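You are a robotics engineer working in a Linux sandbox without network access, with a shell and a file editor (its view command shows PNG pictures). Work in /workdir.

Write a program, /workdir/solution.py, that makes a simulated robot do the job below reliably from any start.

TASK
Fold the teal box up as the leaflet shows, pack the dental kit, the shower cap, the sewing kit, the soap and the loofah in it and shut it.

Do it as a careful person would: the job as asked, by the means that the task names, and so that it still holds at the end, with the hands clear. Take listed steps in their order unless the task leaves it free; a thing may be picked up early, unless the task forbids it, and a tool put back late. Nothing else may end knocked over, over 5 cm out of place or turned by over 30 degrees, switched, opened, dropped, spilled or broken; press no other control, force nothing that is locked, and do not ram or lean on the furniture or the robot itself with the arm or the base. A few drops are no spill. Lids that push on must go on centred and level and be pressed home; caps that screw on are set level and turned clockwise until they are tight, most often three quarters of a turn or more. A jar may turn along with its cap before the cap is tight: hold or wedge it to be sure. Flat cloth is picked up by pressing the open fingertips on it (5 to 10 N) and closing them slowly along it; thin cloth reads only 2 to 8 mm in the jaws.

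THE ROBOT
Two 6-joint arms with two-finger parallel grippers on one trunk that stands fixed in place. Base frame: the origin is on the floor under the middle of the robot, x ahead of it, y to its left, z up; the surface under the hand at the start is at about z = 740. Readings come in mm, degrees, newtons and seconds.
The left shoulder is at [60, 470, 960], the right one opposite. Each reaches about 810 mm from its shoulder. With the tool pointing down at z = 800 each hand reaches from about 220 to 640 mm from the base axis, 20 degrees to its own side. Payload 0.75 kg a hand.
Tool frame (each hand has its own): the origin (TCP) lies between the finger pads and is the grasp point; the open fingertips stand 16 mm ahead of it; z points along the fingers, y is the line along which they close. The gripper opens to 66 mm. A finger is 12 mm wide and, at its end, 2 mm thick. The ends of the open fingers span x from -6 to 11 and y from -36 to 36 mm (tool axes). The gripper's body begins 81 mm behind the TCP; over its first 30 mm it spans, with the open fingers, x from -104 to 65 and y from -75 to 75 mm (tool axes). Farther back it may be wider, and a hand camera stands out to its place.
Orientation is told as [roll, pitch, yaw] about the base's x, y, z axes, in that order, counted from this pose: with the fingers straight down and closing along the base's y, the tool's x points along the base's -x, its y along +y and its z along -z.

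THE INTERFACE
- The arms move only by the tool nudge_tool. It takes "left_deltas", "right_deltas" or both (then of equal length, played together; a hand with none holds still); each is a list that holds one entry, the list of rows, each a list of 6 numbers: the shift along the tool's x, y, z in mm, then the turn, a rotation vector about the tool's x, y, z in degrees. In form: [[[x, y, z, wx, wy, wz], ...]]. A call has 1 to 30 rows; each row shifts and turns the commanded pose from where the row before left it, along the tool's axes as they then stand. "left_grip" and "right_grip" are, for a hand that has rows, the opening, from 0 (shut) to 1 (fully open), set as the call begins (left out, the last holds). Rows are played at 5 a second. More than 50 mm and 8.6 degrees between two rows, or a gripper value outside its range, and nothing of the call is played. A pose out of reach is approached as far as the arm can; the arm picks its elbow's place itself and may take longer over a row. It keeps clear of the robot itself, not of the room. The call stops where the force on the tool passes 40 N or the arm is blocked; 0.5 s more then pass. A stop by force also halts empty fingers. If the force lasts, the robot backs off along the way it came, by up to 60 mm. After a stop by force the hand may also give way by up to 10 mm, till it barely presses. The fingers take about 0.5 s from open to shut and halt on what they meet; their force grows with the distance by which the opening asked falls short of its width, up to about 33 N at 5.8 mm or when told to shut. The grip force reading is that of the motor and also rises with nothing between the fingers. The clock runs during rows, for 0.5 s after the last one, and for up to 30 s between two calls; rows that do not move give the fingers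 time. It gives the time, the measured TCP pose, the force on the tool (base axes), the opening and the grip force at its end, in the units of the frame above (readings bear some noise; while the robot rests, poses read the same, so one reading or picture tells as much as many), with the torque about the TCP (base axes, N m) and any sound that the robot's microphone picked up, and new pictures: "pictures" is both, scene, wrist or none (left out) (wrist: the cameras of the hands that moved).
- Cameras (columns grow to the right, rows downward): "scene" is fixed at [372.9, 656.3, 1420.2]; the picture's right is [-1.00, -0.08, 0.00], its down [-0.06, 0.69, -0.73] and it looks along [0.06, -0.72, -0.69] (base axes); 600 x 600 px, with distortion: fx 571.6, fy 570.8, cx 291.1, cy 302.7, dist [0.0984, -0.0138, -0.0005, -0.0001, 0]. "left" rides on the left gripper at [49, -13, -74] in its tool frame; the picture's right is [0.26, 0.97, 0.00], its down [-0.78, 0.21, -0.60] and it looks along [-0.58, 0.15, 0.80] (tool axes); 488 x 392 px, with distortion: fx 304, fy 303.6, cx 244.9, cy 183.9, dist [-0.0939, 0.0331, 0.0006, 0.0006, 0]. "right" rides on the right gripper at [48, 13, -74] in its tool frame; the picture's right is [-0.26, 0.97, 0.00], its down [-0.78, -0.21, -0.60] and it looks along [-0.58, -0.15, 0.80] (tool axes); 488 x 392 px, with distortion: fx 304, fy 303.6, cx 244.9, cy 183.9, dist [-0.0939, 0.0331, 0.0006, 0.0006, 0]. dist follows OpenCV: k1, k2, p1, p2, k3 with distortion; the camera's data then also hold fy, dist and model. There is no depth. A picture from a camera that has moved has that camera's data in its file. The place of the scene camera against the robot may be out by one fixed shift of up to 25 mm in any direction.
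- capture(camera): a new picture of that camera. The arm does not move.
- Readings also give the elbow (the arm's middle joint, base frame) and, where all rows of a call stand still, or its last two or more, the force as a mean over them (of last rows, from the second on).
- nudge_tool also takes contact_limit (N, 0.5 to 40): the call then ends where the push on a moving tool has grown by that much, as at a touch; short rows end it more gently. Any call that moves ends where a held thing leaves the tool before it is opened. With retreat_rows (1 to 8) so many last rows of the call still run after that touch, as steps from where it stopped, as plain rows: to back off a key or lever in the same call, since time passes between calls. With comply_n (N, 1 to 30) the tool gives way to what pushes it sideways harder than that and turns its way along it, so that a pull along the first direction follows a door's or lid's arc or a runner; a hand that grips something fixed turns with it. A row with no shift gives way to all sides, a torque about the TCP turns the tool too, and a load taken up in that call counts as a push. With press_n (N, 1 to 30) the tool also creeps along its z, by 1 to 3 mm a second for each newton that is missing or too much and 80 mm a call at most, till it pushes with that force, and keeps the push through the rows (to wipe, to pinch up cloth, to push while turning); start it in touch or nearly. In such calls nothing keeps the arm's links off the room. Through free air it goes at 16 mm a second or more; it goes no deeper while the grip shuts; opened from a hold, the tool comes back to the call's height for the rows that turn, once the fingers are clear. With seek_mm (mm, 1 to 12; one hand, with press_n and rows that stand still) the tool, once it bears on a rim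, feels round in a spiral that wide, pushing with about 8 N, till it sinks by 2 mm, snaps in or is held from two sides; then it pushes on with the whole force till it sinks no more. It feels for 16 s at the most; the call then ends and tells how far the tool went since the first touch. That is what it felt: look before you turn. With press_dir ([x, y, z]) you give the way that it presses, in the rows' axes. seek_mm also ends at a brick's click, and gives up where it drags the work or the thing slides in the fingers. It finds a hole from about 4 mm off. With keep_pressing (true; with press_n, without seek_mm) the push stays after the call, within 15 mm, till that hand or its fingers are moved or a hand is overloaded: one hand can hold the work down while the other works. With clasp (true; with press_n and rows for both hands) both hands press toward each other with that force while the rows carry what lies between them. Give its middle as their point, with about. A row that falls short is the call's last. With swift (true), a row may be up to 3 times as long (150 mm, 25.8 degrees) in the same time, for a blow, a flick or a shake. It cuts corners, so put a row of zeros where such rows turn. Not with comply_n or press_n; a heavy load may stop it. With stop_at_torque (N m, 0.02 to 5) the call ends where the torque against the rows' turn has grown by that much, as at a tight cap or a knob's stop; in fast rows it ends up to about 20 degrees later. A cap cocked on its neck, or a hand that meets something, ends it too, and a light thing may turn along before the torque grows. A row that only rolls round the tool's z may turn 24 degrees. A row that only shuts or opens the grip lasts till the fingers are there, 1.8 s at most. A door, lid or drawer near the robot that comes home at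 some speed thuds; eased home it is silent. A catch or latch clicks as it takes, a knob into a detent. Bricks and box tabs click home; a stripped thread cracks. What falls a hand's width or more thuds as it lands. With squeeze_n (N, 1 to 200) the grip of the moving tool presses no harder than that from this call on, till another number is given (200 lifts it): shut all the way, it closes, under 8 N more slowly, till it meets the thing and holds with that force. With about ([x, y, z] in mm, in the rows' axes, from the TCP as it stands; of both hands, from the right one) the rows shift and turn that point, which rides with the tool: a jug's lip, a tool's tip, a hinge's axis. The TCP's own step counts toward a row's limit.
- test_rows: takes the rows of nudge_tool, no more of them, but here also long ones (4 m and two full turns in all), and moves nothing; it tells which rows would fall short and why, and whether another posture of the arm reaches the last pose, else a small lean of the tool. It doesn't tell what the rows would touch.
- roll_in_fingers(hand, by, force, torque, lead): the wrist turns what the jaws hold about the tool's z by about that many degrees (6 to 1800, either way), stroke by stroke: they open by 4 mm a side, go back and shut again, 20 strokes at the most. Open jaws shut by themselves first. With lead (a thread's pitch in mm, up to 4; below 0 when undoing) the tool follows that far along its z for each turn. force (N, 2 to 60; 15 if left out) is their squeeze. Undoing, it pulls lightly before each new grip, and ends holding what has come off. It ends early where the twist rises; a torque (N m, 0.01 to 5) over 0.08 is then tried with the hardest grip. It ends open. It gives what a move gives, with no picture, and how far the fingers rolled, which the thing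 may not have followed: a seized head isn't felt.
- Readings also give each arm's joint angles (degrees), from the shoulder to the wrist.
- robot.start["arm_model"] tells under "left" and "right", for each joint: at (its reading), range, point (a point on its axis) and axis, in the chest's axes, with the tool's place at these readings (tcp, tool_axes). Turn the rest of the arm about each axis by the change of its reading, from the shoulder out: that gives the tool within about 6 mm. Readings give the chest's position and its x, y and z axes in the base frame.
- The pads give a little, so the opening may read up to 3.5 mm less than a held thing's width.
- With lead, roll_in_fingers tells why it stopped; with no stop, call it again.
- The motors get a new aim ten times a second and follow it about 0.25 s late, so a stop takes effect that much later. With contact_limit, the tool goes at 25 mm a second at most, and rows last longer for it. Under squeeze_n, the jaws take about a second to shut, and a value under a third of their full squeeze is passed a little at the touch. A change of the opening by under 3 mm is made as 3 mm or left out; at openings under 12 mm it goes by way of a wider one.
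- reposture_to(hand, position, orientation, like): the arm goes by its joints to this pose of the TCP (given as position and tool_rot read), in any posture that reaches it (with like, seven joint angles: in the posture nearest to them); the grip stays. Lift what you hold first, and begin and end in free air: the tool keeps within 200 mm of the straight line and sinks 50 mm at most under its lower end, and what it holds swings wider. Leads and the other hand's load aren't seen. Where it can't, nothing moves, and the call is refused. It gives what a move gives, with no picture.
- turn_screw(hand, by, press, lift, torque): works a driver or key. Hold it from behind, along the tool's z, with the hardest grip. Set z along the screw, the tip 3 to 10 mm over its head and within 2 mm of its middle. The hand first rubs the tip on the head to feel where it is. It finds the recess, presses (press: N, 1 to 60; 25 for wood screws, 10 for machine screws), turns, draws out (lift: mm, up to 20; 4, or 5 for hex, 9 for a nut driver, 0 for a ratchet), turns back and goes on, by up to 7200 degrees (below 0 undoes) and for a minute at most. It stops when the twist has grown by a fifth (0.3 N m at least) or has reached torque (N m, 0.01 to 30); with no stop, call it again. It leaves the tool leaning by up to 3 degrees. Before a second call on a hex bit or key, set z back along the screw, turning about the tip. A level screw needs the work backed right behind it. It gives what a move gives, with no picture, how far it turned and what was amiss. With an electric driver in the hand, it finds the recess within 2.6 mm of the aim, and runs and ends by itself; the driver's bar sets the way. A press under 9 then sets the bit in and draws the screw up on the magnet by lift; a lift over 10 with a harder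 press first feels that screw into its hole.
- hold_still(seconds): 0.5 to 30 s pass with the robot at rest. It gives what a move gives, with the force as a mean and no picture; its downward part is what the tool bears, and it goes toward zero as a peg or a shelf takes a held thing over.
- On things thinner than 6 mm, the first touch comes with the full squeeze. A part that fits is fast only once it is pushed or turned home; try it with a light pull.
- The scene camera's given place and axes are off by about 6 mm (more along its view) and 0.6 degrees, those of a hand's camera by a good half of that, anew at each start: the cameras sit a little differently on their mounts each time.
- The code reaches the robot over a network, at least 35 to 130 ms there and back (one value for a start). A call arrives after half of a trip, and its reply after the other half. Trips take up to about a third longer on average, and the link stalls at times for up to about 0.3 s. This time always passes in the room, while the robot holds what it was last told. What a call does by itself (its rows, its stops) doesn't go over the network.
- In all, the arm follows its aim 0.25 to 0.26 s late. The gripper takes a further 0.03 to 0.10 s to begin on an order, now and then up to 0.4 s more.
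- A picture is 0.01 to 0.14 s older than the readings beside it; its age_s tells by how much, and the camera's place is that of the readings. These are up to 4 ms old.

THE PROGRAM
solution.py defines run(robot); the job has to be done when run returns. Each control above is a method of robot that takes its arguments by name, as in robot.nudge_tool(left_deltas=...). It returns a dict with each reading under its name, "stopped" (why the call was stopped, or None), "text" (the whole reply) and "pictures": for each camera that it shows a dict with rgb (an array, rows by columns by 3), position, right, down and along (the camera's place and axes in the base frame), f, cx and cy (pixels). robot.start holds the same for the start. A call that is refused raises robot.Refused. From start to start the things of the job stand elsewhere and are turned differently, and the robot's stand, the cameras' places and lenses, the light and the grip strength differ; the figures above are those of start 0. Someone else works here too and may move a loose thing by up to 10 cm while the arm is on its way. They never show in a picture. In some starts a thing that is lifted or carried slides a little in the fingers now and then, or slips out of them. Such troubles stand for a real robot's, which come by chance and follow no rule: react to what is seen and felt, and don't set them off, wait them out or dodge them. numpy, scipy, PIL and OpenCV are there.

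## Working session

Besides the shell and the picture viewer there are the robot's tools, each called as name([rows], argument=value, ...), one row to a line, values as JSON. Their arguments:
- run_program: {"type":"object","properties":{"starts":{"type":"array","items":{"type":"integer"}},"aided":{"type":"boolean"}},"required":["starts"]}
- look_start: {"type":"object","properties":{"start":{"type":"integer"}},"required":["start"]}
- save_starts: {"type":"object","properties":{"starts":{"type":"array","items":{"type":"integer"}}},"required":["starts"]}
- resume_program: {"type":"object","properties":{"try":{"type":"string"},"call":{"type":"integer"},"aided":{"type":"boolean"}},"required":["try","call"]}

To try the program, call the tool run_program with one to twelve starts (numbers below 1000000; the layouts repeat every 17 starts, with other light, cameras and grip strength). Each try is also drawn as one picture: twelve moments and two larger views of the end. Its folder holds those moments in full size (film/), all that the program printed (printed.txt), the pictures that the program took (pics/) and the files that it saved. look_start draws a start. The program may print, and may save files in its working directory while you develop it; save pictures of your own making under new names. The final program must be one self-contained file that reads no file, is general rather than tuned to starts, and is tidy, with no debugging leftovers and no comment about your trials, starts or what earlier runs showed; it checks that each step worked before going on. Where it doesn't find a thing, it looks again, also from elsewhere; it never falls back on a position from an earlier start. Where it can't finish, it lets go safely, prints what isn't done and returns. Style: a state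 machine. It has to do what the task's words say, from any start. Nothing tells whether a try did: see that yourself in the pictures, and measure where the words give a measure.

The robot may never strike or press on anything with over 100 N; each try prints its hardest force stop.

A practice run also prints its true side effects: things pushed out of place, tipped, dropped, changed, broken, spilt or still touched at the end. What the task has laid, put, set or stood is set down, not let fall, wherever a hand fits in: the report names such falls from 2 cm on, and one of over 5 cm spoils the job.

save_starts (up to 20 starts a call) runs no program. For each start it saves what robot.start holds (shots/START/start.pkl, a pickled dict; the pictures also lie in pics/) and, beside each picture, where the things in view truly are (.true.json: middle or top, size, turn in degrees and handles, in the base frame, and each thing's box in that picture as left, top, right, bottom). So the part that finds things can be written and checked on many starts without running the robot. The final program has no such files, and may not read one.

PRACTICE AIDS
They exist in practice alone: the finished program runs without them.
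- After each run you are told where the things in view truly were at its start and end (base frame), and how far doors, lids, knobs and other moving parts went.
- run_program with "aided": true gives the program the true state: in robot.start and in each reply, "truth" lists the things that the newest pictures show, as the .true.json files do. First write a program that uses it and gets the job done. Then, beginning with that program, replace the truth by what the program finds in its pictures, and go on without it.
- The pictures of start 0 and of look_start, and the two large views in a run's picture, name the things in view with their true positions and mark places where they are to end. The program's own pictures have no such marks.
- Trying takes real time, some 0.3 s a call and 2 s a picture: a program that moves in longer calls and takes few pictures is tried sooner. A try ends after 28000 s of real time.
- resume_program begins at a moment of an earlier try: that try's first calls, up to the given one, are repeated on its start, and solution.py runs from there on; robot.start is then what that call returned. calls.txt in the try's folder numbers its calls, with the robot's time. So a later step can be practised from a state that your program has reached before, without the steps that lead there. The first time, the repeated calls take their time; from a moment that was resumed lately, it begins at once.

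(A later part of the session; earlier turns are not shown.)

```bash
cd /workdir && cat cfg.json && wc -l src/*.py && cat devjob.py
```

```text
{"troubles": 3, "folds": 2, "real": 3000, "resume": ["067_start4/job600"], "patch": "s.box = BOX.state(s.box, **dict.fromkeys(TRAY, 90))"}
   211 src/p1_geometry.py
   160 src/p2_shapes.py
   170 src/p3_vision.py
   230 src/p4_motion.py
   211 src/p5_strokes.py
   355 src/p6_plan.py
   105 src/p7_pack.py
   505 src/p8_job.py
  1947 total
"""Development wrapper round the job: logs truth against estimates, saves and resumes."""
import sys, time, pickle, json, os, traceback
import prog, rec
from prog import *
CFG = json.load(open('/workdir/cfg.json'))
NAMES = {'front': 'front wall', 'top': 'wall top', 'inner': 'inner wall', 'back': 'back wall', 'right': 'right side', 'left': 'left side'}
def short(n): return ''.join(w[0] for w in n.split('_')) if '_' in n else n[:2] if n != 'left' and n != 'right' else n[0].upper()
def tname(n, truth):
    k = NAMES.get(n, n.replace('_', ' '))
    return k if k in truth else next((t for t in truth if t.endswith(k.split()[-1]) and t.startswith(k.split()[0]) or t == 'lid ' + k), k)
class Stop(Exception): pass
class Dev(Job):
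    def __init__(s, r):
        s.r = r; s.troubles = 0
        if r.start.get('time', 1) > 0:
            d = min((pickle.load(open('/workdir/runs/%s.pkl' % f, 'rb')) for f in CFG['resume']), key=lambda d: sum(norm(np.subtract(t['centre'], d['truth'].get(n, t)['centre'])) for n, t in r.now.items() if 'centre' in t)); r.calls = d.pop('calls'); r.truth = d.pop('truth'); s.__dict__.update(d)
            s.hands.robot = r; s.state = getattr(s, CFG.get('state', 'choose')); s.tries = {}
            s.items = {n: Item(ITEMS[n], st) for n, st in s.items.items()}
            exec(CFG.get('patch', ''))
        else: super().__init__(r)
        move = s.hands.move
        def logged(paths, loads={}, grips={}, **o):
            try: return move(paths, loads, grips, **o)
            except Blocked as b: print('      STOP', b); raise
            finally: s.show(paths)
        s.hands.move = logged
    def angles(s, now=True):
        T = s.r.now if now else s.r.truth
        return ' '.join('%s=%.0f' % (short(n), T[tname(n, T)]['now']) for n in BOX.names[1:] if abs(T.get(tname(n, T), {}).get('now', 0)) > 1.5)
    def show(s, paths):
        F = stand(s.box) if s.box is not None else np.eye(4); out = []
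        if getattr(s, 'frame', None) is not None: F = F @ s.frame
        for h in paths:
            a = s.hands.arm[h]; R = s.hands.readings
            out.append('%s%s e%s F%s g%.0f' % (h[0].upper(), np.round(apply(inv(F) @ a.pose(), MID)).astype(int), np.round(a.error() @ F[:3, :3]).astype(int), np.round(np.array(R[h + '_wrist_force']) @ F[:3, :3]).astype(int), a.width))
        b = s.r.now.get('teal box'); heard = [l for l in s.hands.readings['text'].split('\n') if 'heard' in l]
        print('     ', s.r.calls, ' '.join(' '.join(out).split()).replace('[ ', '['), b and '%d,%d,%d/%d/%d' % (*b['centre'], b['yaw'], b['tilt']), s.angles(), *heard)
    def watch_box(s, views, rivals=()):
        s.r.seen.append((s.r.calls, len(views), s.box.copy(), list(rivals))); d = super().watch_box(views, rivals); b = s.r.truth.get('teal box'); T = s.r.truth
        if b: print('   see', s.r.calls, 'box', s.box[[0, 1, 3, 4]], 'err', s.box[:2] - b['centre'][:2], '%.1f' % wrap(s.box[3] - b['yaw']), 'tilt', b['tilt'], 'moved %.0f' % d,
                    ' '.join('%s=%.0f/%.0f' % (short(n), s.box[BOX.index(n)], t) for n in BOX.names[1:] for t in [T.get(tname(n, T), {}).get('now', 0)] if max(abs(t), abs(s.box[BOX.index(n)])) > 2.5))
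        return d
    def watch_item(s, name, views, radius):
        ok = super().watch_item(name, views, radius); t = s.r.truth.get(name); st = s.items[name].state
        print('   see', s.r.calls, name, ok, st[:4], t and ('err', st[:2] - t['centre'][:2], round((st[3] - t['yaw'] + 90) % 180 - 90, 1), t['centre'][2], t['tilt']))
        return ok
    def watch_board(s, views, radius):
        ok = super().watch_board(views, radius); t = s.r.truth.get('sundries board')
        print('   see', s.r.calls, 'board', ok, s.board[:4], t and ('err', s.board[:2] - t['centre'][:2], round((s.board[3] - t['yaw'] + 90) % 180 - 90, 1)))
        return ok
    def perform(s, hand, stroke, place, press):
        s.frame = stroke.frame
        try: return super().perform(hand, stroke, place, press)
        finally: s.frame = None
    def save(s):
        d = {k: v for k, v in s.__dict__.items() if k not in ('r', 'state', 'step', 'plan', 'troubles')}
        h = s.hands; keep = h.robot, h.__dict__.pop('move'), h.views, h.readings; h.robot, h.views, h.readings = None, [], dict(h.readings, pictures={})
        d.update(calls=s.r.calls, truth=s.r.truth, items={n: i.state for n, i in s.items.items()})
        pickle.dump(d, open('job%d.pkl' % s.r.calls, 'wb')); h.robot, h.move, h.views, h.readings = keep
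    def run(s):
        t0 = time.time()
        while s.state:
            n = s.state.__name__
            if n in ('choose', 'pack'): s.save()
            if n not in ('choose', 'prepare'):
                p = s.plan if n == 'fold' else None
                print('==', s.r.calls, 't%.0f' % s.hands.readings['time'], 'real%.0f' % (time.time() - t0), n, *((s.step.name, p.hand, 'margin %.0f' % p.margin) if p else ()))
            if set(CFG.get('until', ['never'])) <= s.done or time.time() - t0 > CFG.get('real', 1e9): break
            try: s.state = s.state()
            except Failed as trouble:
                s.troubles += 1; s.state = s.recover(trouble)
            if s.troubles > CFG.get('troubles', 99) or max(v for k, v in [*s.tries.items(), ('fold', 0)] if 'fold' in k) > CFG.get('folds', 99): break
        print('== end', s.r.calls, 't%.0f' % s.hands.readings['time'], 'real%.0f' % (time.time() - t0), sorted(s.done))
def run(robot):
    r = rec.Rec(robot); out = sys.stdout; sys.stdout = open('out.txt', 'w', buffering=1)
    try: Dev(r).run()
    except Exception: traceback.print_exc(file=sys.stdout)
    finally: r.dump(); sys.stdout = out
```

```bash
cd /workdir && cat src/p8_job.py
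```

```text
# ------------------------------------------------------------------ the job

CARD_SQUEEZE, ITEM_SQUEEZE = 200, 10
GRIPPED = {'pinched': 8, 'gripped': 14}
SWERVES = sorted(range(-45, 46, 5), key=abs)
TRIES = 5


class Job:
    """A state machine: each state does one thing, checks it and returns the next state."""

    def __init__(self, robot):
        self.hands, self.sight = Hands(robot), Sight()
        self.room = self.box = self.board = self.board_home = None
        self.items, self.done, self.tries = {}, set(), {}
        self.step = self.plan = None
        self.state = self.survey

    def run(self):
        while self.state:
            try:
                self.state = self.state()
            except Failed as trouble:
                self.state = self.recover(trouble)

    def attempt(self, what, most=TRIES):
        self.tries[what] = self.tries.get(what, 0) + 1
        if self.tries[what] > most:
            raise Hopeless(what + ' keeps failing')

    # -------------------------------------------------------------- knowing what is where

    def item_blocks(self, but=None):
        return [block for name, item in self.items.items() if name != but for block in item.shape.blocks(item.state)]

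    def blocks(self, but=None):
        """All that a travelling hand has to keep clear of."""
        return self.room.leaflet + BOARD.blocks(self.board) + BOX.blocks(self.box) + self.item_blocks(but)

    def furnish(self, leaflet):
        """Takes the table to be at least as large as the patch on which the things stand."""
        feet = apply(stand(leaflet), np.c_[span(210, -96, 96), np.zeros(4)])
        self.room = Room(np.r_[BOX.rim_points(BOX.frames(self.box)), BOARD.rim_points(BOARD.frames(self.board)), feet])
        self.room.leaflet = leaflet_blocks(stand(leaflet), 10)
        self.refresh_room()

    def refresh_room(self):
        loose = [block for item in self.items.values() if item.state[2] < TABLE + 1 for block in item.shape.blocks(item.state)]
        self.room.board = [(stand(self.board) @ shift(z=15), np.array([90., 120, 15]))] + loose

    def floor_at(self, point):
        """The height of what a thing at this point lies on."""
        for shape, state in ((BOARD, self.board), (BOX, self.box)):
            if (abs(apply(inv(stand(state)), point)[:2]) < shape.outlines[0].max(0)).all():
                return TABLE + shape.thick
        return TABLE

    def tour(self, target, blocks, been, distances=(330, 420)):
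        """Pictures of a point from hand poses unlike those in been."""
        goals = {}
        for h in HANDS[::-1]:
            poses = self.hands.outlooks(h, target, distances)
            poses = poses[self.hands.room(h, poses, blocks, goals.get(OTHER[h])) > 35]
            if len(poses):
                q = ik(h, poses) * [1, 1, 1, 1, 1, .5]
                novelty = np.min([norm(q - p) for p in been[h]], 0) if been.setdefault(h, []) else 0
                k = np.argmax(novelty - 2 * self.hands.effort(h, poses))
                goals[h] = poses[k]
                been[h].append(q[k])
            else:
                goals[h] = self.hands.rest(h, blocks)
        self.hands.travel(goals, blocks, dict.fromkeys(goals, OPEN))
        return self.hands.capture(*goals)

    def bends(self, state):
        return bends(state, TRAY * ('tabs' in self.done))

    def watch_box(self, views, rivals=()):
        """Follows the box into these views; rivals are other shapes that it may have taken."""
        def likeliest(*places):
            states = [np.r_[place[:4], form[4:]] for form in (self.box, *rivals) for place in places]
            return states[np.argmax(self.sight.agreement(BOX, views, states) + 15 * (np.arange(len(states)) < len(places)))]

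        state = likeliest(self.box)
        for _ in range(1 + bool(rivals)):
            state = likeliest(self.sight.follow(BOX, views, state, 130, 30, self.bends(state))[0], state)
        moved = self.box
        self.box = self.sight.fit(BOX, views, state, BOX.modes(x=3, y=3, yaw=1) + self.bends(state), (12, 8, 5, 3, 3))[0]
        return norm((self.box - moved)[[0, 1, 3]] * [1, 1, 3])

    def look_at_box(self, point=(0, 0, 0), rivals=()):
        """Looks at a point in the frame of the box with all cameras; gives the views."""
        lids = [BOX.blocks(np.r_[self.box[:4], form[4:]], set(BOX.names) - {'lid', 'flap'}) for form in rivals if form[BOX.index('lid')] > 5]
        views = self.tour(apply(stand(self.box), point), sum(lids, self.blocks()), {}) + self.hands.capture('scene')
        self.watch_box(views, rivals)
        return views

    def watch_item(self, name, views, radius):
        """Follows an item into these views; tells whether it was seen."""
        shape, state = self.items[name]
        for radius in (radius, 10):
            state, _, points = self.sight.follow(shape, views, state, radius, 90)
            state[2] = self.floor_at(state[:3])
        if points >= 14:
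            self.items[name] = Item(shape, state)
        return points >= 14

    def watch_board(self, views, radius):
        state, _, points = self.sight.follow(BOARD, views, self.board, radius, 30)
        carried = stand(state) @ inv(stand(self.board))
        for name, (shape, s) in self.items.items():
            if s[2] > TABLE + 7:
                self.items[name] = Item(shape, np.r_[apply(carried, s[:3]), s[3] + state[3] - self.board[3], 0])
        self.board = state
        self.refresh_room()
        return points >= 25

    # -------------------------------------------------------------- states

    def survey(self):
        """Finds leaflet, blank, board and items, and calibrates arms and cameras on the blank's outline."""
        self.attempt('the survey', 3)
        hands, sight = self.hands, self.sight
        views = hands.capture(*HANDS, 'scene') if self.tries['the survey'] > 1 else hands.views
        leaflet = sight.find_leaflet(views, np.array([650, 50, TABLE, -90]), 560, 90)[0]
        box = sight.find(BOX, views, BOX.state(x=380, y=50), 330, 180, 22)[0]
        blocks = leaflet_blocks(stand(leaflet), 40) + [(shift(z=TABLE), np.array([2000, 2000, 50]))]
        been = {}
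        for y in (0, -200, 50, -330, -100):
            views = views + self.tour(apply(stand(box), (0, y, 0)), blocks, been, (260, 340, 420))
        views = [v for v in views if v.camera != 'scene'] + hands.capture('scene')
        box = sight.find(BOX, views, box, 130, 30, 14)[0]
        box, _, points = sight.fit(BOX, views, box, BOX.modes(x=30, y=30, yaw=5), (40, 30, 20, 14, 10, 7, 5, 3, 3), True)
        if points < 300:
            raise Failed('the blank is not clearly seen')
        for h, arm in hands.arm.items():
            arm.offsets = sight.errors[h][6:]
            arm.aim, arm.last = arm.pose(), arm.q
        leaflet = sight.find_leaflet(views, leaflet, 45, 10)[0]
        self.box, self.board = box, sight.find(BOARD, views, BOARD.state(x=450, y=-50), 450, 90, 18)[0]
        views += self.tour(self.board[:3], blocks, been)
        self.board = sight.follow(BOARD, views, self.board, 40, 20)[0]
        self.items = {name: Item(shape, shape.state(self.board, z=TABLE + BOARD.thick)) for name, shape in ITEMS.items()}
        unseen = [name for name in ITEMS if not self.watch_item(name, views, 220)]
        if unseen:
            raise Failed('not found: ' + ', '.join(unseen))
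        self.furnish(leaflet)
        return self.choose

    def choose(self):
        """Decides what comes next."""
        stages = [[name for name in stage if name not in self.done] for stage in STAGES]
        self.queue = [stage for stage in stages if stage] + [['shut']]
        if len(self.queue) > 1:
            return self.prepare
        if self.box[4]:
            return self.move_box
        if self.board_home is not None:
            return self.put_board_back
        if any(name not in self.done for name in ITEMS):
            return self.pack
        return self.finish if 'shut' in self.done else self.prepare

    def prepare(self):
        """Looks for a fold of the present stage that can be made where the box lies."""
        for name in self.queue[0]:
            self.step = Step(name, self.box)
            self.plan = abs(self.step.before[4] - self.box[4]) < 15 and self.room.suits(self.step, stand(self.box))
            if self.plan:
                return self.fold
        return self.move_box

    def move_box(self):
        """Takes the box to a place where the next folds can be made, or where it can be packed and shut."""
        self.attempt('moving the box for ' + self.queue[0][0], 7)
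        steps, state = [], self.box
        for name in sum(self.queue, [])[:4]:
            steps.append(Step(name, state))
            state = steps[-1].after
        tilt = steps[0].before[4]
        steps = list(itertools.takewhile(lambda step: bool(step.before[4]) == bool(tilt), steps))
        walled = bool(wall_grips(self.box))
        chart = Chart(self.room, BOX.state(self.box, tilt=max(tilt, self.box[4])), walled)
        unpacked = [name for name in ITEMS if name not in self.done and steps[0].name == 'shut']
        if unpacked and self.board_home is not None:
            self.room.board += BOARD.blocks(self.board_home)
        goals = self.room.prospects(steps, chart, lambda places: 25 * sum((self.ease(name, places) for name in unpacked), np.zeros(len(places))))
        self.refresh_room()
        for way in map(chart.way, goals[:25]):
            if walled:
                legs = self.room.legs(tipping(self.box, way[0][4])[:-1] + way + tipping(way[-1], tilt)[1:])
            else:
                spots = apply(stand(self.box), grid(range(-60, 61, 30), range(-60, 61, 30), [3]))
                leg = self.room.slide(spots, (np.array(way) - way[0])[:, :3], self.room.board, True)
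                legs = leg and len(way) > 1 and [(*leg, way[-1])]
            for hand, path, state in legs or []:
                self.pinch_along(hand, path) if walled else self.slide_along(hand, path, 14, 5)
                self.box = state
                self.look_at_box((0, 130 * bool(state[4]), 0), [BOX.state(state, tilt=t) for t in (0, state[BOX.index('back')])])
            if legs:
                return self.choose
        if self.board_home is None and steps[0].name != 'shut':
            return self.make_room
        raise Hopeless('no place for the fold ' + steps[0].name)

    def make_room(self):
        """Pushes the board away from the box, in a way that can be undone."""
        self.watch_board(self.tour(self.board[:3], self.blocks(), {}), 120)
        away = self.board[:2] - self.box[:2]
        for distance, turn in itertools.product((120, 100, 80, 60, 40), SWERVES):
            heading = atand(away[1], away[0]) + turn
            there = shift(distance * cosd(heading), distance * sind(heading))
            goal = np.r_[apply(there, self.board[:3]), self.board[3:]]
            if (self.room.shove(self.board, heading, distance, self.item_blocks() + BOX.blocks(self.box))
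                    and self.room.shove(goal, heading + 180, distance, [(there @ M, half) for M, half in self.item_blocks()])):
                self.board_home = self.board.copy()
                self.push_board(goal[:2], 20)
                return self.choose
        raise Hopeless('no room can be made')

    def put_board_back(self):
        self.watch_board(self.tour(self.board[:3], self.blocks(), {}), 120)
        self.push_board(self.board_home[:2], 15)
        if norm(self.board[:2] - self.board_home[:2]) > 40:
            print('The board is not back in its place.')
        self.board_home = None
        return self.choose

    def push_board(self, goal, tolerance):
        """Pushes the board as near to a goal as it can be brought."""
        for _ in range(4):
            x, y = goal - self.board[:2]
            blocks = self.item_blocks() + BOX.blocks(self.box)
            ways = (self.room.shove(self.board, atand(y, x) + turn, np.hypot(x, y) * cosd(turn), blocks) for turn in SWERVES)
            way = np.hypot(x, y) > tolerance and next(filter(None, ways), None)
            if not way:
                return
            self.slide_along(*way, 3, 3)
            self.watch_board(self.tour(np.r_[goal, TABLE], self.blocks(), {}), 140)

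    def fold(self):
        """Makes the planned fold, with the other hand holding the box down."""
        step, plan, hands = self.step, self.plan, self.hands
        self.attempt('getting to ' + step.name, 3 * TRIES)
        worker, holder = plan.hand, OTHER[plan.hand]
        goals = {worker: stand(self.box) @ poses_of(plan.stroke)[0]}
        if step.press:
            goals[holder] = stand(self.box) @ shift(z=30) @ plan.hold
        self.approach(goals, {worker: plan.stroke.moves[0].grip, holder: 0}, stand(self.box) @ poses_of(plan.stroke))
        if self.watch_box(hands.capture(*goals, 'scene')) > 12:
            return self.prepare
        self.attempt('the fold ' + step.name)
        if step.press:
            hands.go(holder, stand(self.box) @ shift(z=8) @ plan.hold, stand(self.box) @ plan.hold, mm=8)
            hands.stay(holder, 3, load=(0, 0, -step.press, *MID))
        place = stand(self.sight.fit(BOX, hands.capture(worker), self.box, BOX.modes(x=2, y=2, yaw=.6) + self.bends(self.box), (10, 6, 4, 3))[0])
        after = step.after
        try:
            reached = self.perform(worker, plan.stroke, place, step.press)
            if reached:
                after = BOX.state(after, **{step.name: at_rest(reached)})
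        except Failed as trouble:
            print(step.name + ':', trouble)
            self.withdraw(worker)
            after = step.before
        if step.press:
            self.let_go(holder)
        self.box = np.r_[self.box[:4], after[4:]]
        self.look_at_box(plan.stroke.frame[:3, 3], [step.after, step.before] + step.failures)
        if step.achieved(self.box) and (step.name != 'tabs' or hands.clicks or self.tries['the fold tabs'] > 2):
            self.done.add(step.name)
            if step.name == 'tabs':
                self.box = BOX.state(self.box, **dict.fromkeys(TRAY, 90))
        elif step.name == 'tabs':
            self.done.discard('inner')
        return self.choose

    def pack(self):
        """Takes an item to the box, or to a place from which that can be done; the one with the least choice goes first."""
        names = sorted((name for name in ITEMS if name not in self.done), key=lambda name: self.ease(name, stand(self.box)[None])[0] or 9)
        name = next(filter(self.find_transfer, names), None)
        if not name:
            return self.move_box
        self.attempt('packing the ' + name, 8)
        self.seek(name)
        way = self.find_transfer(name)
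        if way and self.pick(name, way):
            self.put(name, way)
            self.seek(name)
            if in_box(self.items[name], self.box):
                self.done.add(name)
        return self.choose

    def ease(self, name, places):
        """For each place of the box, the share of its slots to which an item can be taken directly."""
        home = np.eye(4) if self.board_home is None else stand(self.board_home) @ inv(stand(self.board))
        shape, state = self.items[name]
        return slot_share(self.room, shape, home @ stand(state), [(home @ M, half) for M, half in self.item_blocks(name)],
                          BOX.state(unplaced(self.box), tilt=0), places)

    def find_transfer(self, name):
        item, others = self.items[name], self.item_blocks(name)
        return transfer(self.room, item, BOX.blocks(self.box, ['base']) + others, *berths(item, self.box, others), self.stopovers(name))

    def pick(self, name, way):
        """Lifts an item; tells whether it was still where it had been seen."""
        hands, hand, arm = self.hands, way.hand, self.hands.arm[way.hand]
        shape, state = self.items[name]
        wide = min(OPEN, way.width + PICK_PLAY)
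        self.approach({hand: shift(z=60) @ stand(state) @ way.grip}, {hand: wide}, (way.goal @ way.grip)[None])
        if not self.watch_item(name, hands.capture(hand), 120) or norm((self.items[name].state - state)[[0, 1, 3]]) > 10:
            return False
        pose = stand(self.items[name].state) @ way.grip
        hands.go(hand, shift(z=28) @ pose, mm=9)
        arm.trim()
        hands.go(hand, pose, mm=8)
        if arm.error()[2] > 6:
            raise Failed('a finger stands on the ' + name)
        hands.stay(hand, 6, grip=0, squeeze_n=ITEM_SQUEEZE)
        if abs(arm.width - way.width + 2) > 7:
            raise Failed('the ' + name + ' is not between the jaws')
        arm.opening = way.width
        points = apply(inv(way.grip), outline_points(shape)[::2])
        hands.cargo[hand] = np.c_[points, np.full(len(points), 10)]
        hands.go(hand, shift(z=45) @ pose, mm=12)
        return True

    def put(self, name, way):
        """Carries the held item to its goal and sets it down."""
        hands, hand = self.hands, way.hand
        pose = way.goal @ way.grip
        hands.travel({hand: shift(z=70) @ pose}, self.blocks(name))
        hands.go(hand, shift(z=28) @ pose, mm=9)
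        hands.arm[hand].trim()
        hands.go(hand, shift(z=-1) @ pose, mm=6)
        self.items[name] = Item(self.items[name].shape, np.r_[way.goal[:3, 3], atand(way.goal[1, 0], way.goal[0, 0]), 0])
        hands.stay(hand, 3, grip=way.width + PUT_PLAY)
        hands.cargo[hand] = np.zeros((0, 4))
        hands.go(hand, shift(z=20) @ pose, shift(z=75) @ pose, mm=15)

    def seek(self, name):
        """Looks for an item where it was last, then from other places and ever farther round."""
        been = {}
        for radius in (120, 200, 400, 600):
            last = self.items[name].state[:3]
            target = last if radius < 300 else (last + self.box[:3]) / 2
            views = self.tour(target, self.blocks(), been) + self.hands.capture('scene')
            self.watch_box(views)
            if self.watch_item(name, views, radius):
                return self.refresh_room()
        raise Hopeless('the ' + name + ' is not to be seen')

    def stopovers(self, name):
        """Free places for an item on the table and on the board."""
        outline = outline_points(self.items[name].shape)
        table = places_of(grid(range(240, 600, 35), range(-400, 500, 35), range(0, 180, 30)))
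        table = table[(gap((apply(table, outline), 0), self.blocks(name) + [DECK]) > 25) & (self.room.inside(apply(table, outline)).min(1) > 5)]
        board = places_of(grid(range(-60, 61, 20), range(-90, 91, 30), range(0, 180, 30)))
        board = stand(self.board) @ shift(z=BOARD.thick - TABLE) @ board[(abs(apply(board, outline)[..., :2]) < BOARD.size[:2] / 2 + 8).all((1, 2))]
        return np.r_[table, board[gap((apply(board, outline), 0), self.item_blocks(name) + BOX.blocks(self.box)) > 12]]

    def finish(self):
        self.hands.travel({h: self.hands.rest(h, self.blocks()) for h in HANDS}, self.blocks())
        print('The box is folded, packed and shut.')

    def recover(self, trouble):
        """Gets the hands clear after a failure, and looks again."""
        print('Trouble:', trouble)
        self.tries['recovering'] = self.tries.get('recovering', 0) + 1
        for hand in sorted(HANDS, key=lambda h: -self.hands.arm[h].pose()[2, 3]):
            self.withdraw(hand)
        if isinstance(trouble, Hopeless) or self.tries['recovering'] > 20:
            print('Not done:', ', '.join(name for name in sum(STAGES, []) + list(ITEMS) + ['shut'] if name not in self.done))
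            return None
        return self.review if self.room else self.survey

    def review(self):
        self.look_at_box()
        return self.choose

    # -------------------------------------------------------------- handiwork

    def approach(self, goals, grips, work):
        """Takes hands to their goals; a hand without one gets out of the way of the other's work."""
        for hand, other in OTHER.items():
            if other not in goals:
                poses = np.r_[work, [goals[hand]]]
                if apart(arm_balls(hand, poses), arm_balls(other, self.hands.arm[other].aim)).min() < 90:
                    goals = {**goals, other: self.hands.rest(other, self.blocks())}
        self.hands.travel(goals, self.blocks(), {h: grips[h] for h in grips if h in goals})

    def perform(self, hand, stroke, place, press):
        """Plays a stroke while the other hand presses and pushes back; gives the angle that it gauged."""
        hands, other = self.hands, OTHER[hand]
        arm, frame, flip = hands.arm[hand], place @ stroke.frame, rot('z', stroke.flip)
        hold, goal, bias, reached = hands.arm[other].aim, arm.aim, arm.bias.copy(), None
        share, clicks = .45 if slippery(hold) else .8, hands.clicks
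        for m in stroke.moves:
            force, point = frame[:3, :3] @ m.force, apply(flip, m.point)
            goals = [frame @ M @ flip for M in m.poses] or [goal]
            goal = goals[-1]
            for _ in range(3):
                if press:
                    press = max(press - max(hands.arm[other].force - 29, 0), 4)
                path = [arm.aim]
                for M in goals:
                    path += line(path[-1], M, m.mm, 8 if m.mm > 20 else 4, m.rows)
                paths, loads = {hand: path[1:]}, {hand: (*force, *point)}
                if press:
                    paths[other], loads[other] = [hold] * len(paths[hand]), (*-share * force[:2], -press, *MID)
                try:
                    hands.move(paths, loads, {hand: m.grip}, squeeze_n=CARD_SQUEEZE if m.grip == 0 else None)
                    if m.duty != 'click' or hands.clicks > clicks:
                        break
                except Blocked as stop:
                    if 'left the tool' in str(stop) or other + ' hand' in str(stop):
                        goals, press = [goal], press and press - 4 * ('force' in str(stop))
                    elif m.force[2] < -8:
                        break
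                    else:
                        raise
            u, _, w = apply(inv(frame) @ arm.pose(), point)
            off = (apply(arm.pose(), point) - apply(goal, point)) @ frame[:3, :3]
            if m.duty == 'feel':
                if abs(off[2]) > 6:
                    raise Failed('the table is not where it should be')
                frame = frame @ shift(z=off[2])
            elif m.duty == 'aim':
                arm.trim()
                bias = arm.bias.copy()
            elif m.duty == 'edge' and off[0] < -4:
                raise Failed('the finger has missed the edge')
            elif m.duty == 'sunk' and off[2] > 8:
                raise Failed('the flap stands on the wall')
            elif m.duty == 'stay low':
                arm.bias[2] -= max(0, off[2] - .5)
            elif m.duty == 'rise':
                arm.bias = bias
            elif m.duty in GRIPPED and not .8 < arm.width < GRIPPED[m.duty]:
                raise Failed('the card is not between the jaws')
            elif m.duty == 'gauge':
                reached = atand(w - 1.5, u) % 360 + 2
            elif m.duty == 'release':
                self.let_go(other)
                press = 0
        return reached

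    def let_go(self, hand):
        """Lifts a hand that presses on something."""
        arm = self.hands.arm[hand]
        if apply(arm.aim, MID)[2] < TABLE + WALL_TOP + 15:
            self.hands.stay(hand, 2, load=NO_LOAD)
            back = shift(z=-45 * (apply(arm.aim, MID)[2] > TABLE + WALL_TOP - 15))
            self.hands.go(hand, shift(z=8) @ arm.aim, shift(z=8) @ arm.aim @ back, shift(z=65) @ arm.aim @ back, mm=20, least=0)

    def withdraw(self, hand):
        """Opens a hand a little and lifts it clear, whatever it was doing."""
        arm = self.hands.arm[hand]
        try:
            self.hands.go(hand, arm.pose(), least=3, load=NO_LOAD, grip=min(OPEN, arm.width + 14))
            self.hands.cargo[hand] = np.zeros((0, 4))
            rise = np.clip(TABLE + 130 - arm.aim[2, 3], 20, 110)
            ways = grid((0, -.4, .4), (0, -.4, .4), (1, .6))[:, None] * np.linspace(0, rise, 6)[1:, None]
            paths = shift(*np.moveaxis(ways, -1, 0)) @ arm.aim
            room = self.hands.room(hand, paths, [], self.hands.arm[OTHER[hand]].pose(), 0).min(1)
            self.hands.go(hand, paths[np.argmax(np.minimum(room, 4)), -1], mm=15)
            self.hands.settle(hand)
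        except Blocked as stop:
            print('The', hand, 'hand is held up:', stop)

    def pinch_along(self, hand, path):
        """Pinches a wall of the box at the first pose, takes it along the others and lets go."""
        hands = self.hands
        self.approach({hand: path[0] @ shift(z=-55)}, {hand: 36}, path)
        before = stand(self.box)
        if self.watch_box(hands.capture(hand, 'scene')) > 12:
            raise Failed('the box has moved')
        hands.go(hand, stand(self.box) @ inv(before) @ path[0], mm=12)
        hands.stay(hand, 3, grip=0, squeeze_n=CARD_SQUEEZE)
        if not .8 < hands.arm[hand].width < 12:
            raise Failed('the wall is not between the jaws')
        hands.go(hand, *shift(z=2) @ path[1:], path[-1], mm=20, deg=5)
        hands.stay(hand, 2, grip=30)
        hands.go(hand, path[-1] @ shift(z=-60))

    def slide_along(self, hand, path, press, push):
        """Sets the shut fingers down at the first pose, and takes them along the others with these forces."""
        hands, arm = self.hands, self.hands.arm[hand]
        way = (path[-1] - path[0])[:3, 3] / norm((path[-1] - path[0])[:3, 3])
        self.approach({hand: shift(z=55) @ path[0]}, {hand: 0}, path)
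        hands.go(hand, shift(z=30) @ path[0], mm=9)
        arm.trim()
        hands.go(hand, path[0], mm=7)
        hands.stay(hand, 3, load=(0, 0, -press, *MID))
        if arm.error()[2] > 5:
            raise Failed('the fingers stand on something')
        hands.go(hand, path[1], mm=6, load=(*push * way[:2], -press, *MID))
        hands.go(hand, *path[1:], mm=10)
        arm.bias = np.zeros(3)
        hands.go(hand, arm.pose(), least=3, load=(0, 0, -press, *MID))
        self.let_go(hand)


def run(robot):
    Job(robot).run()
```

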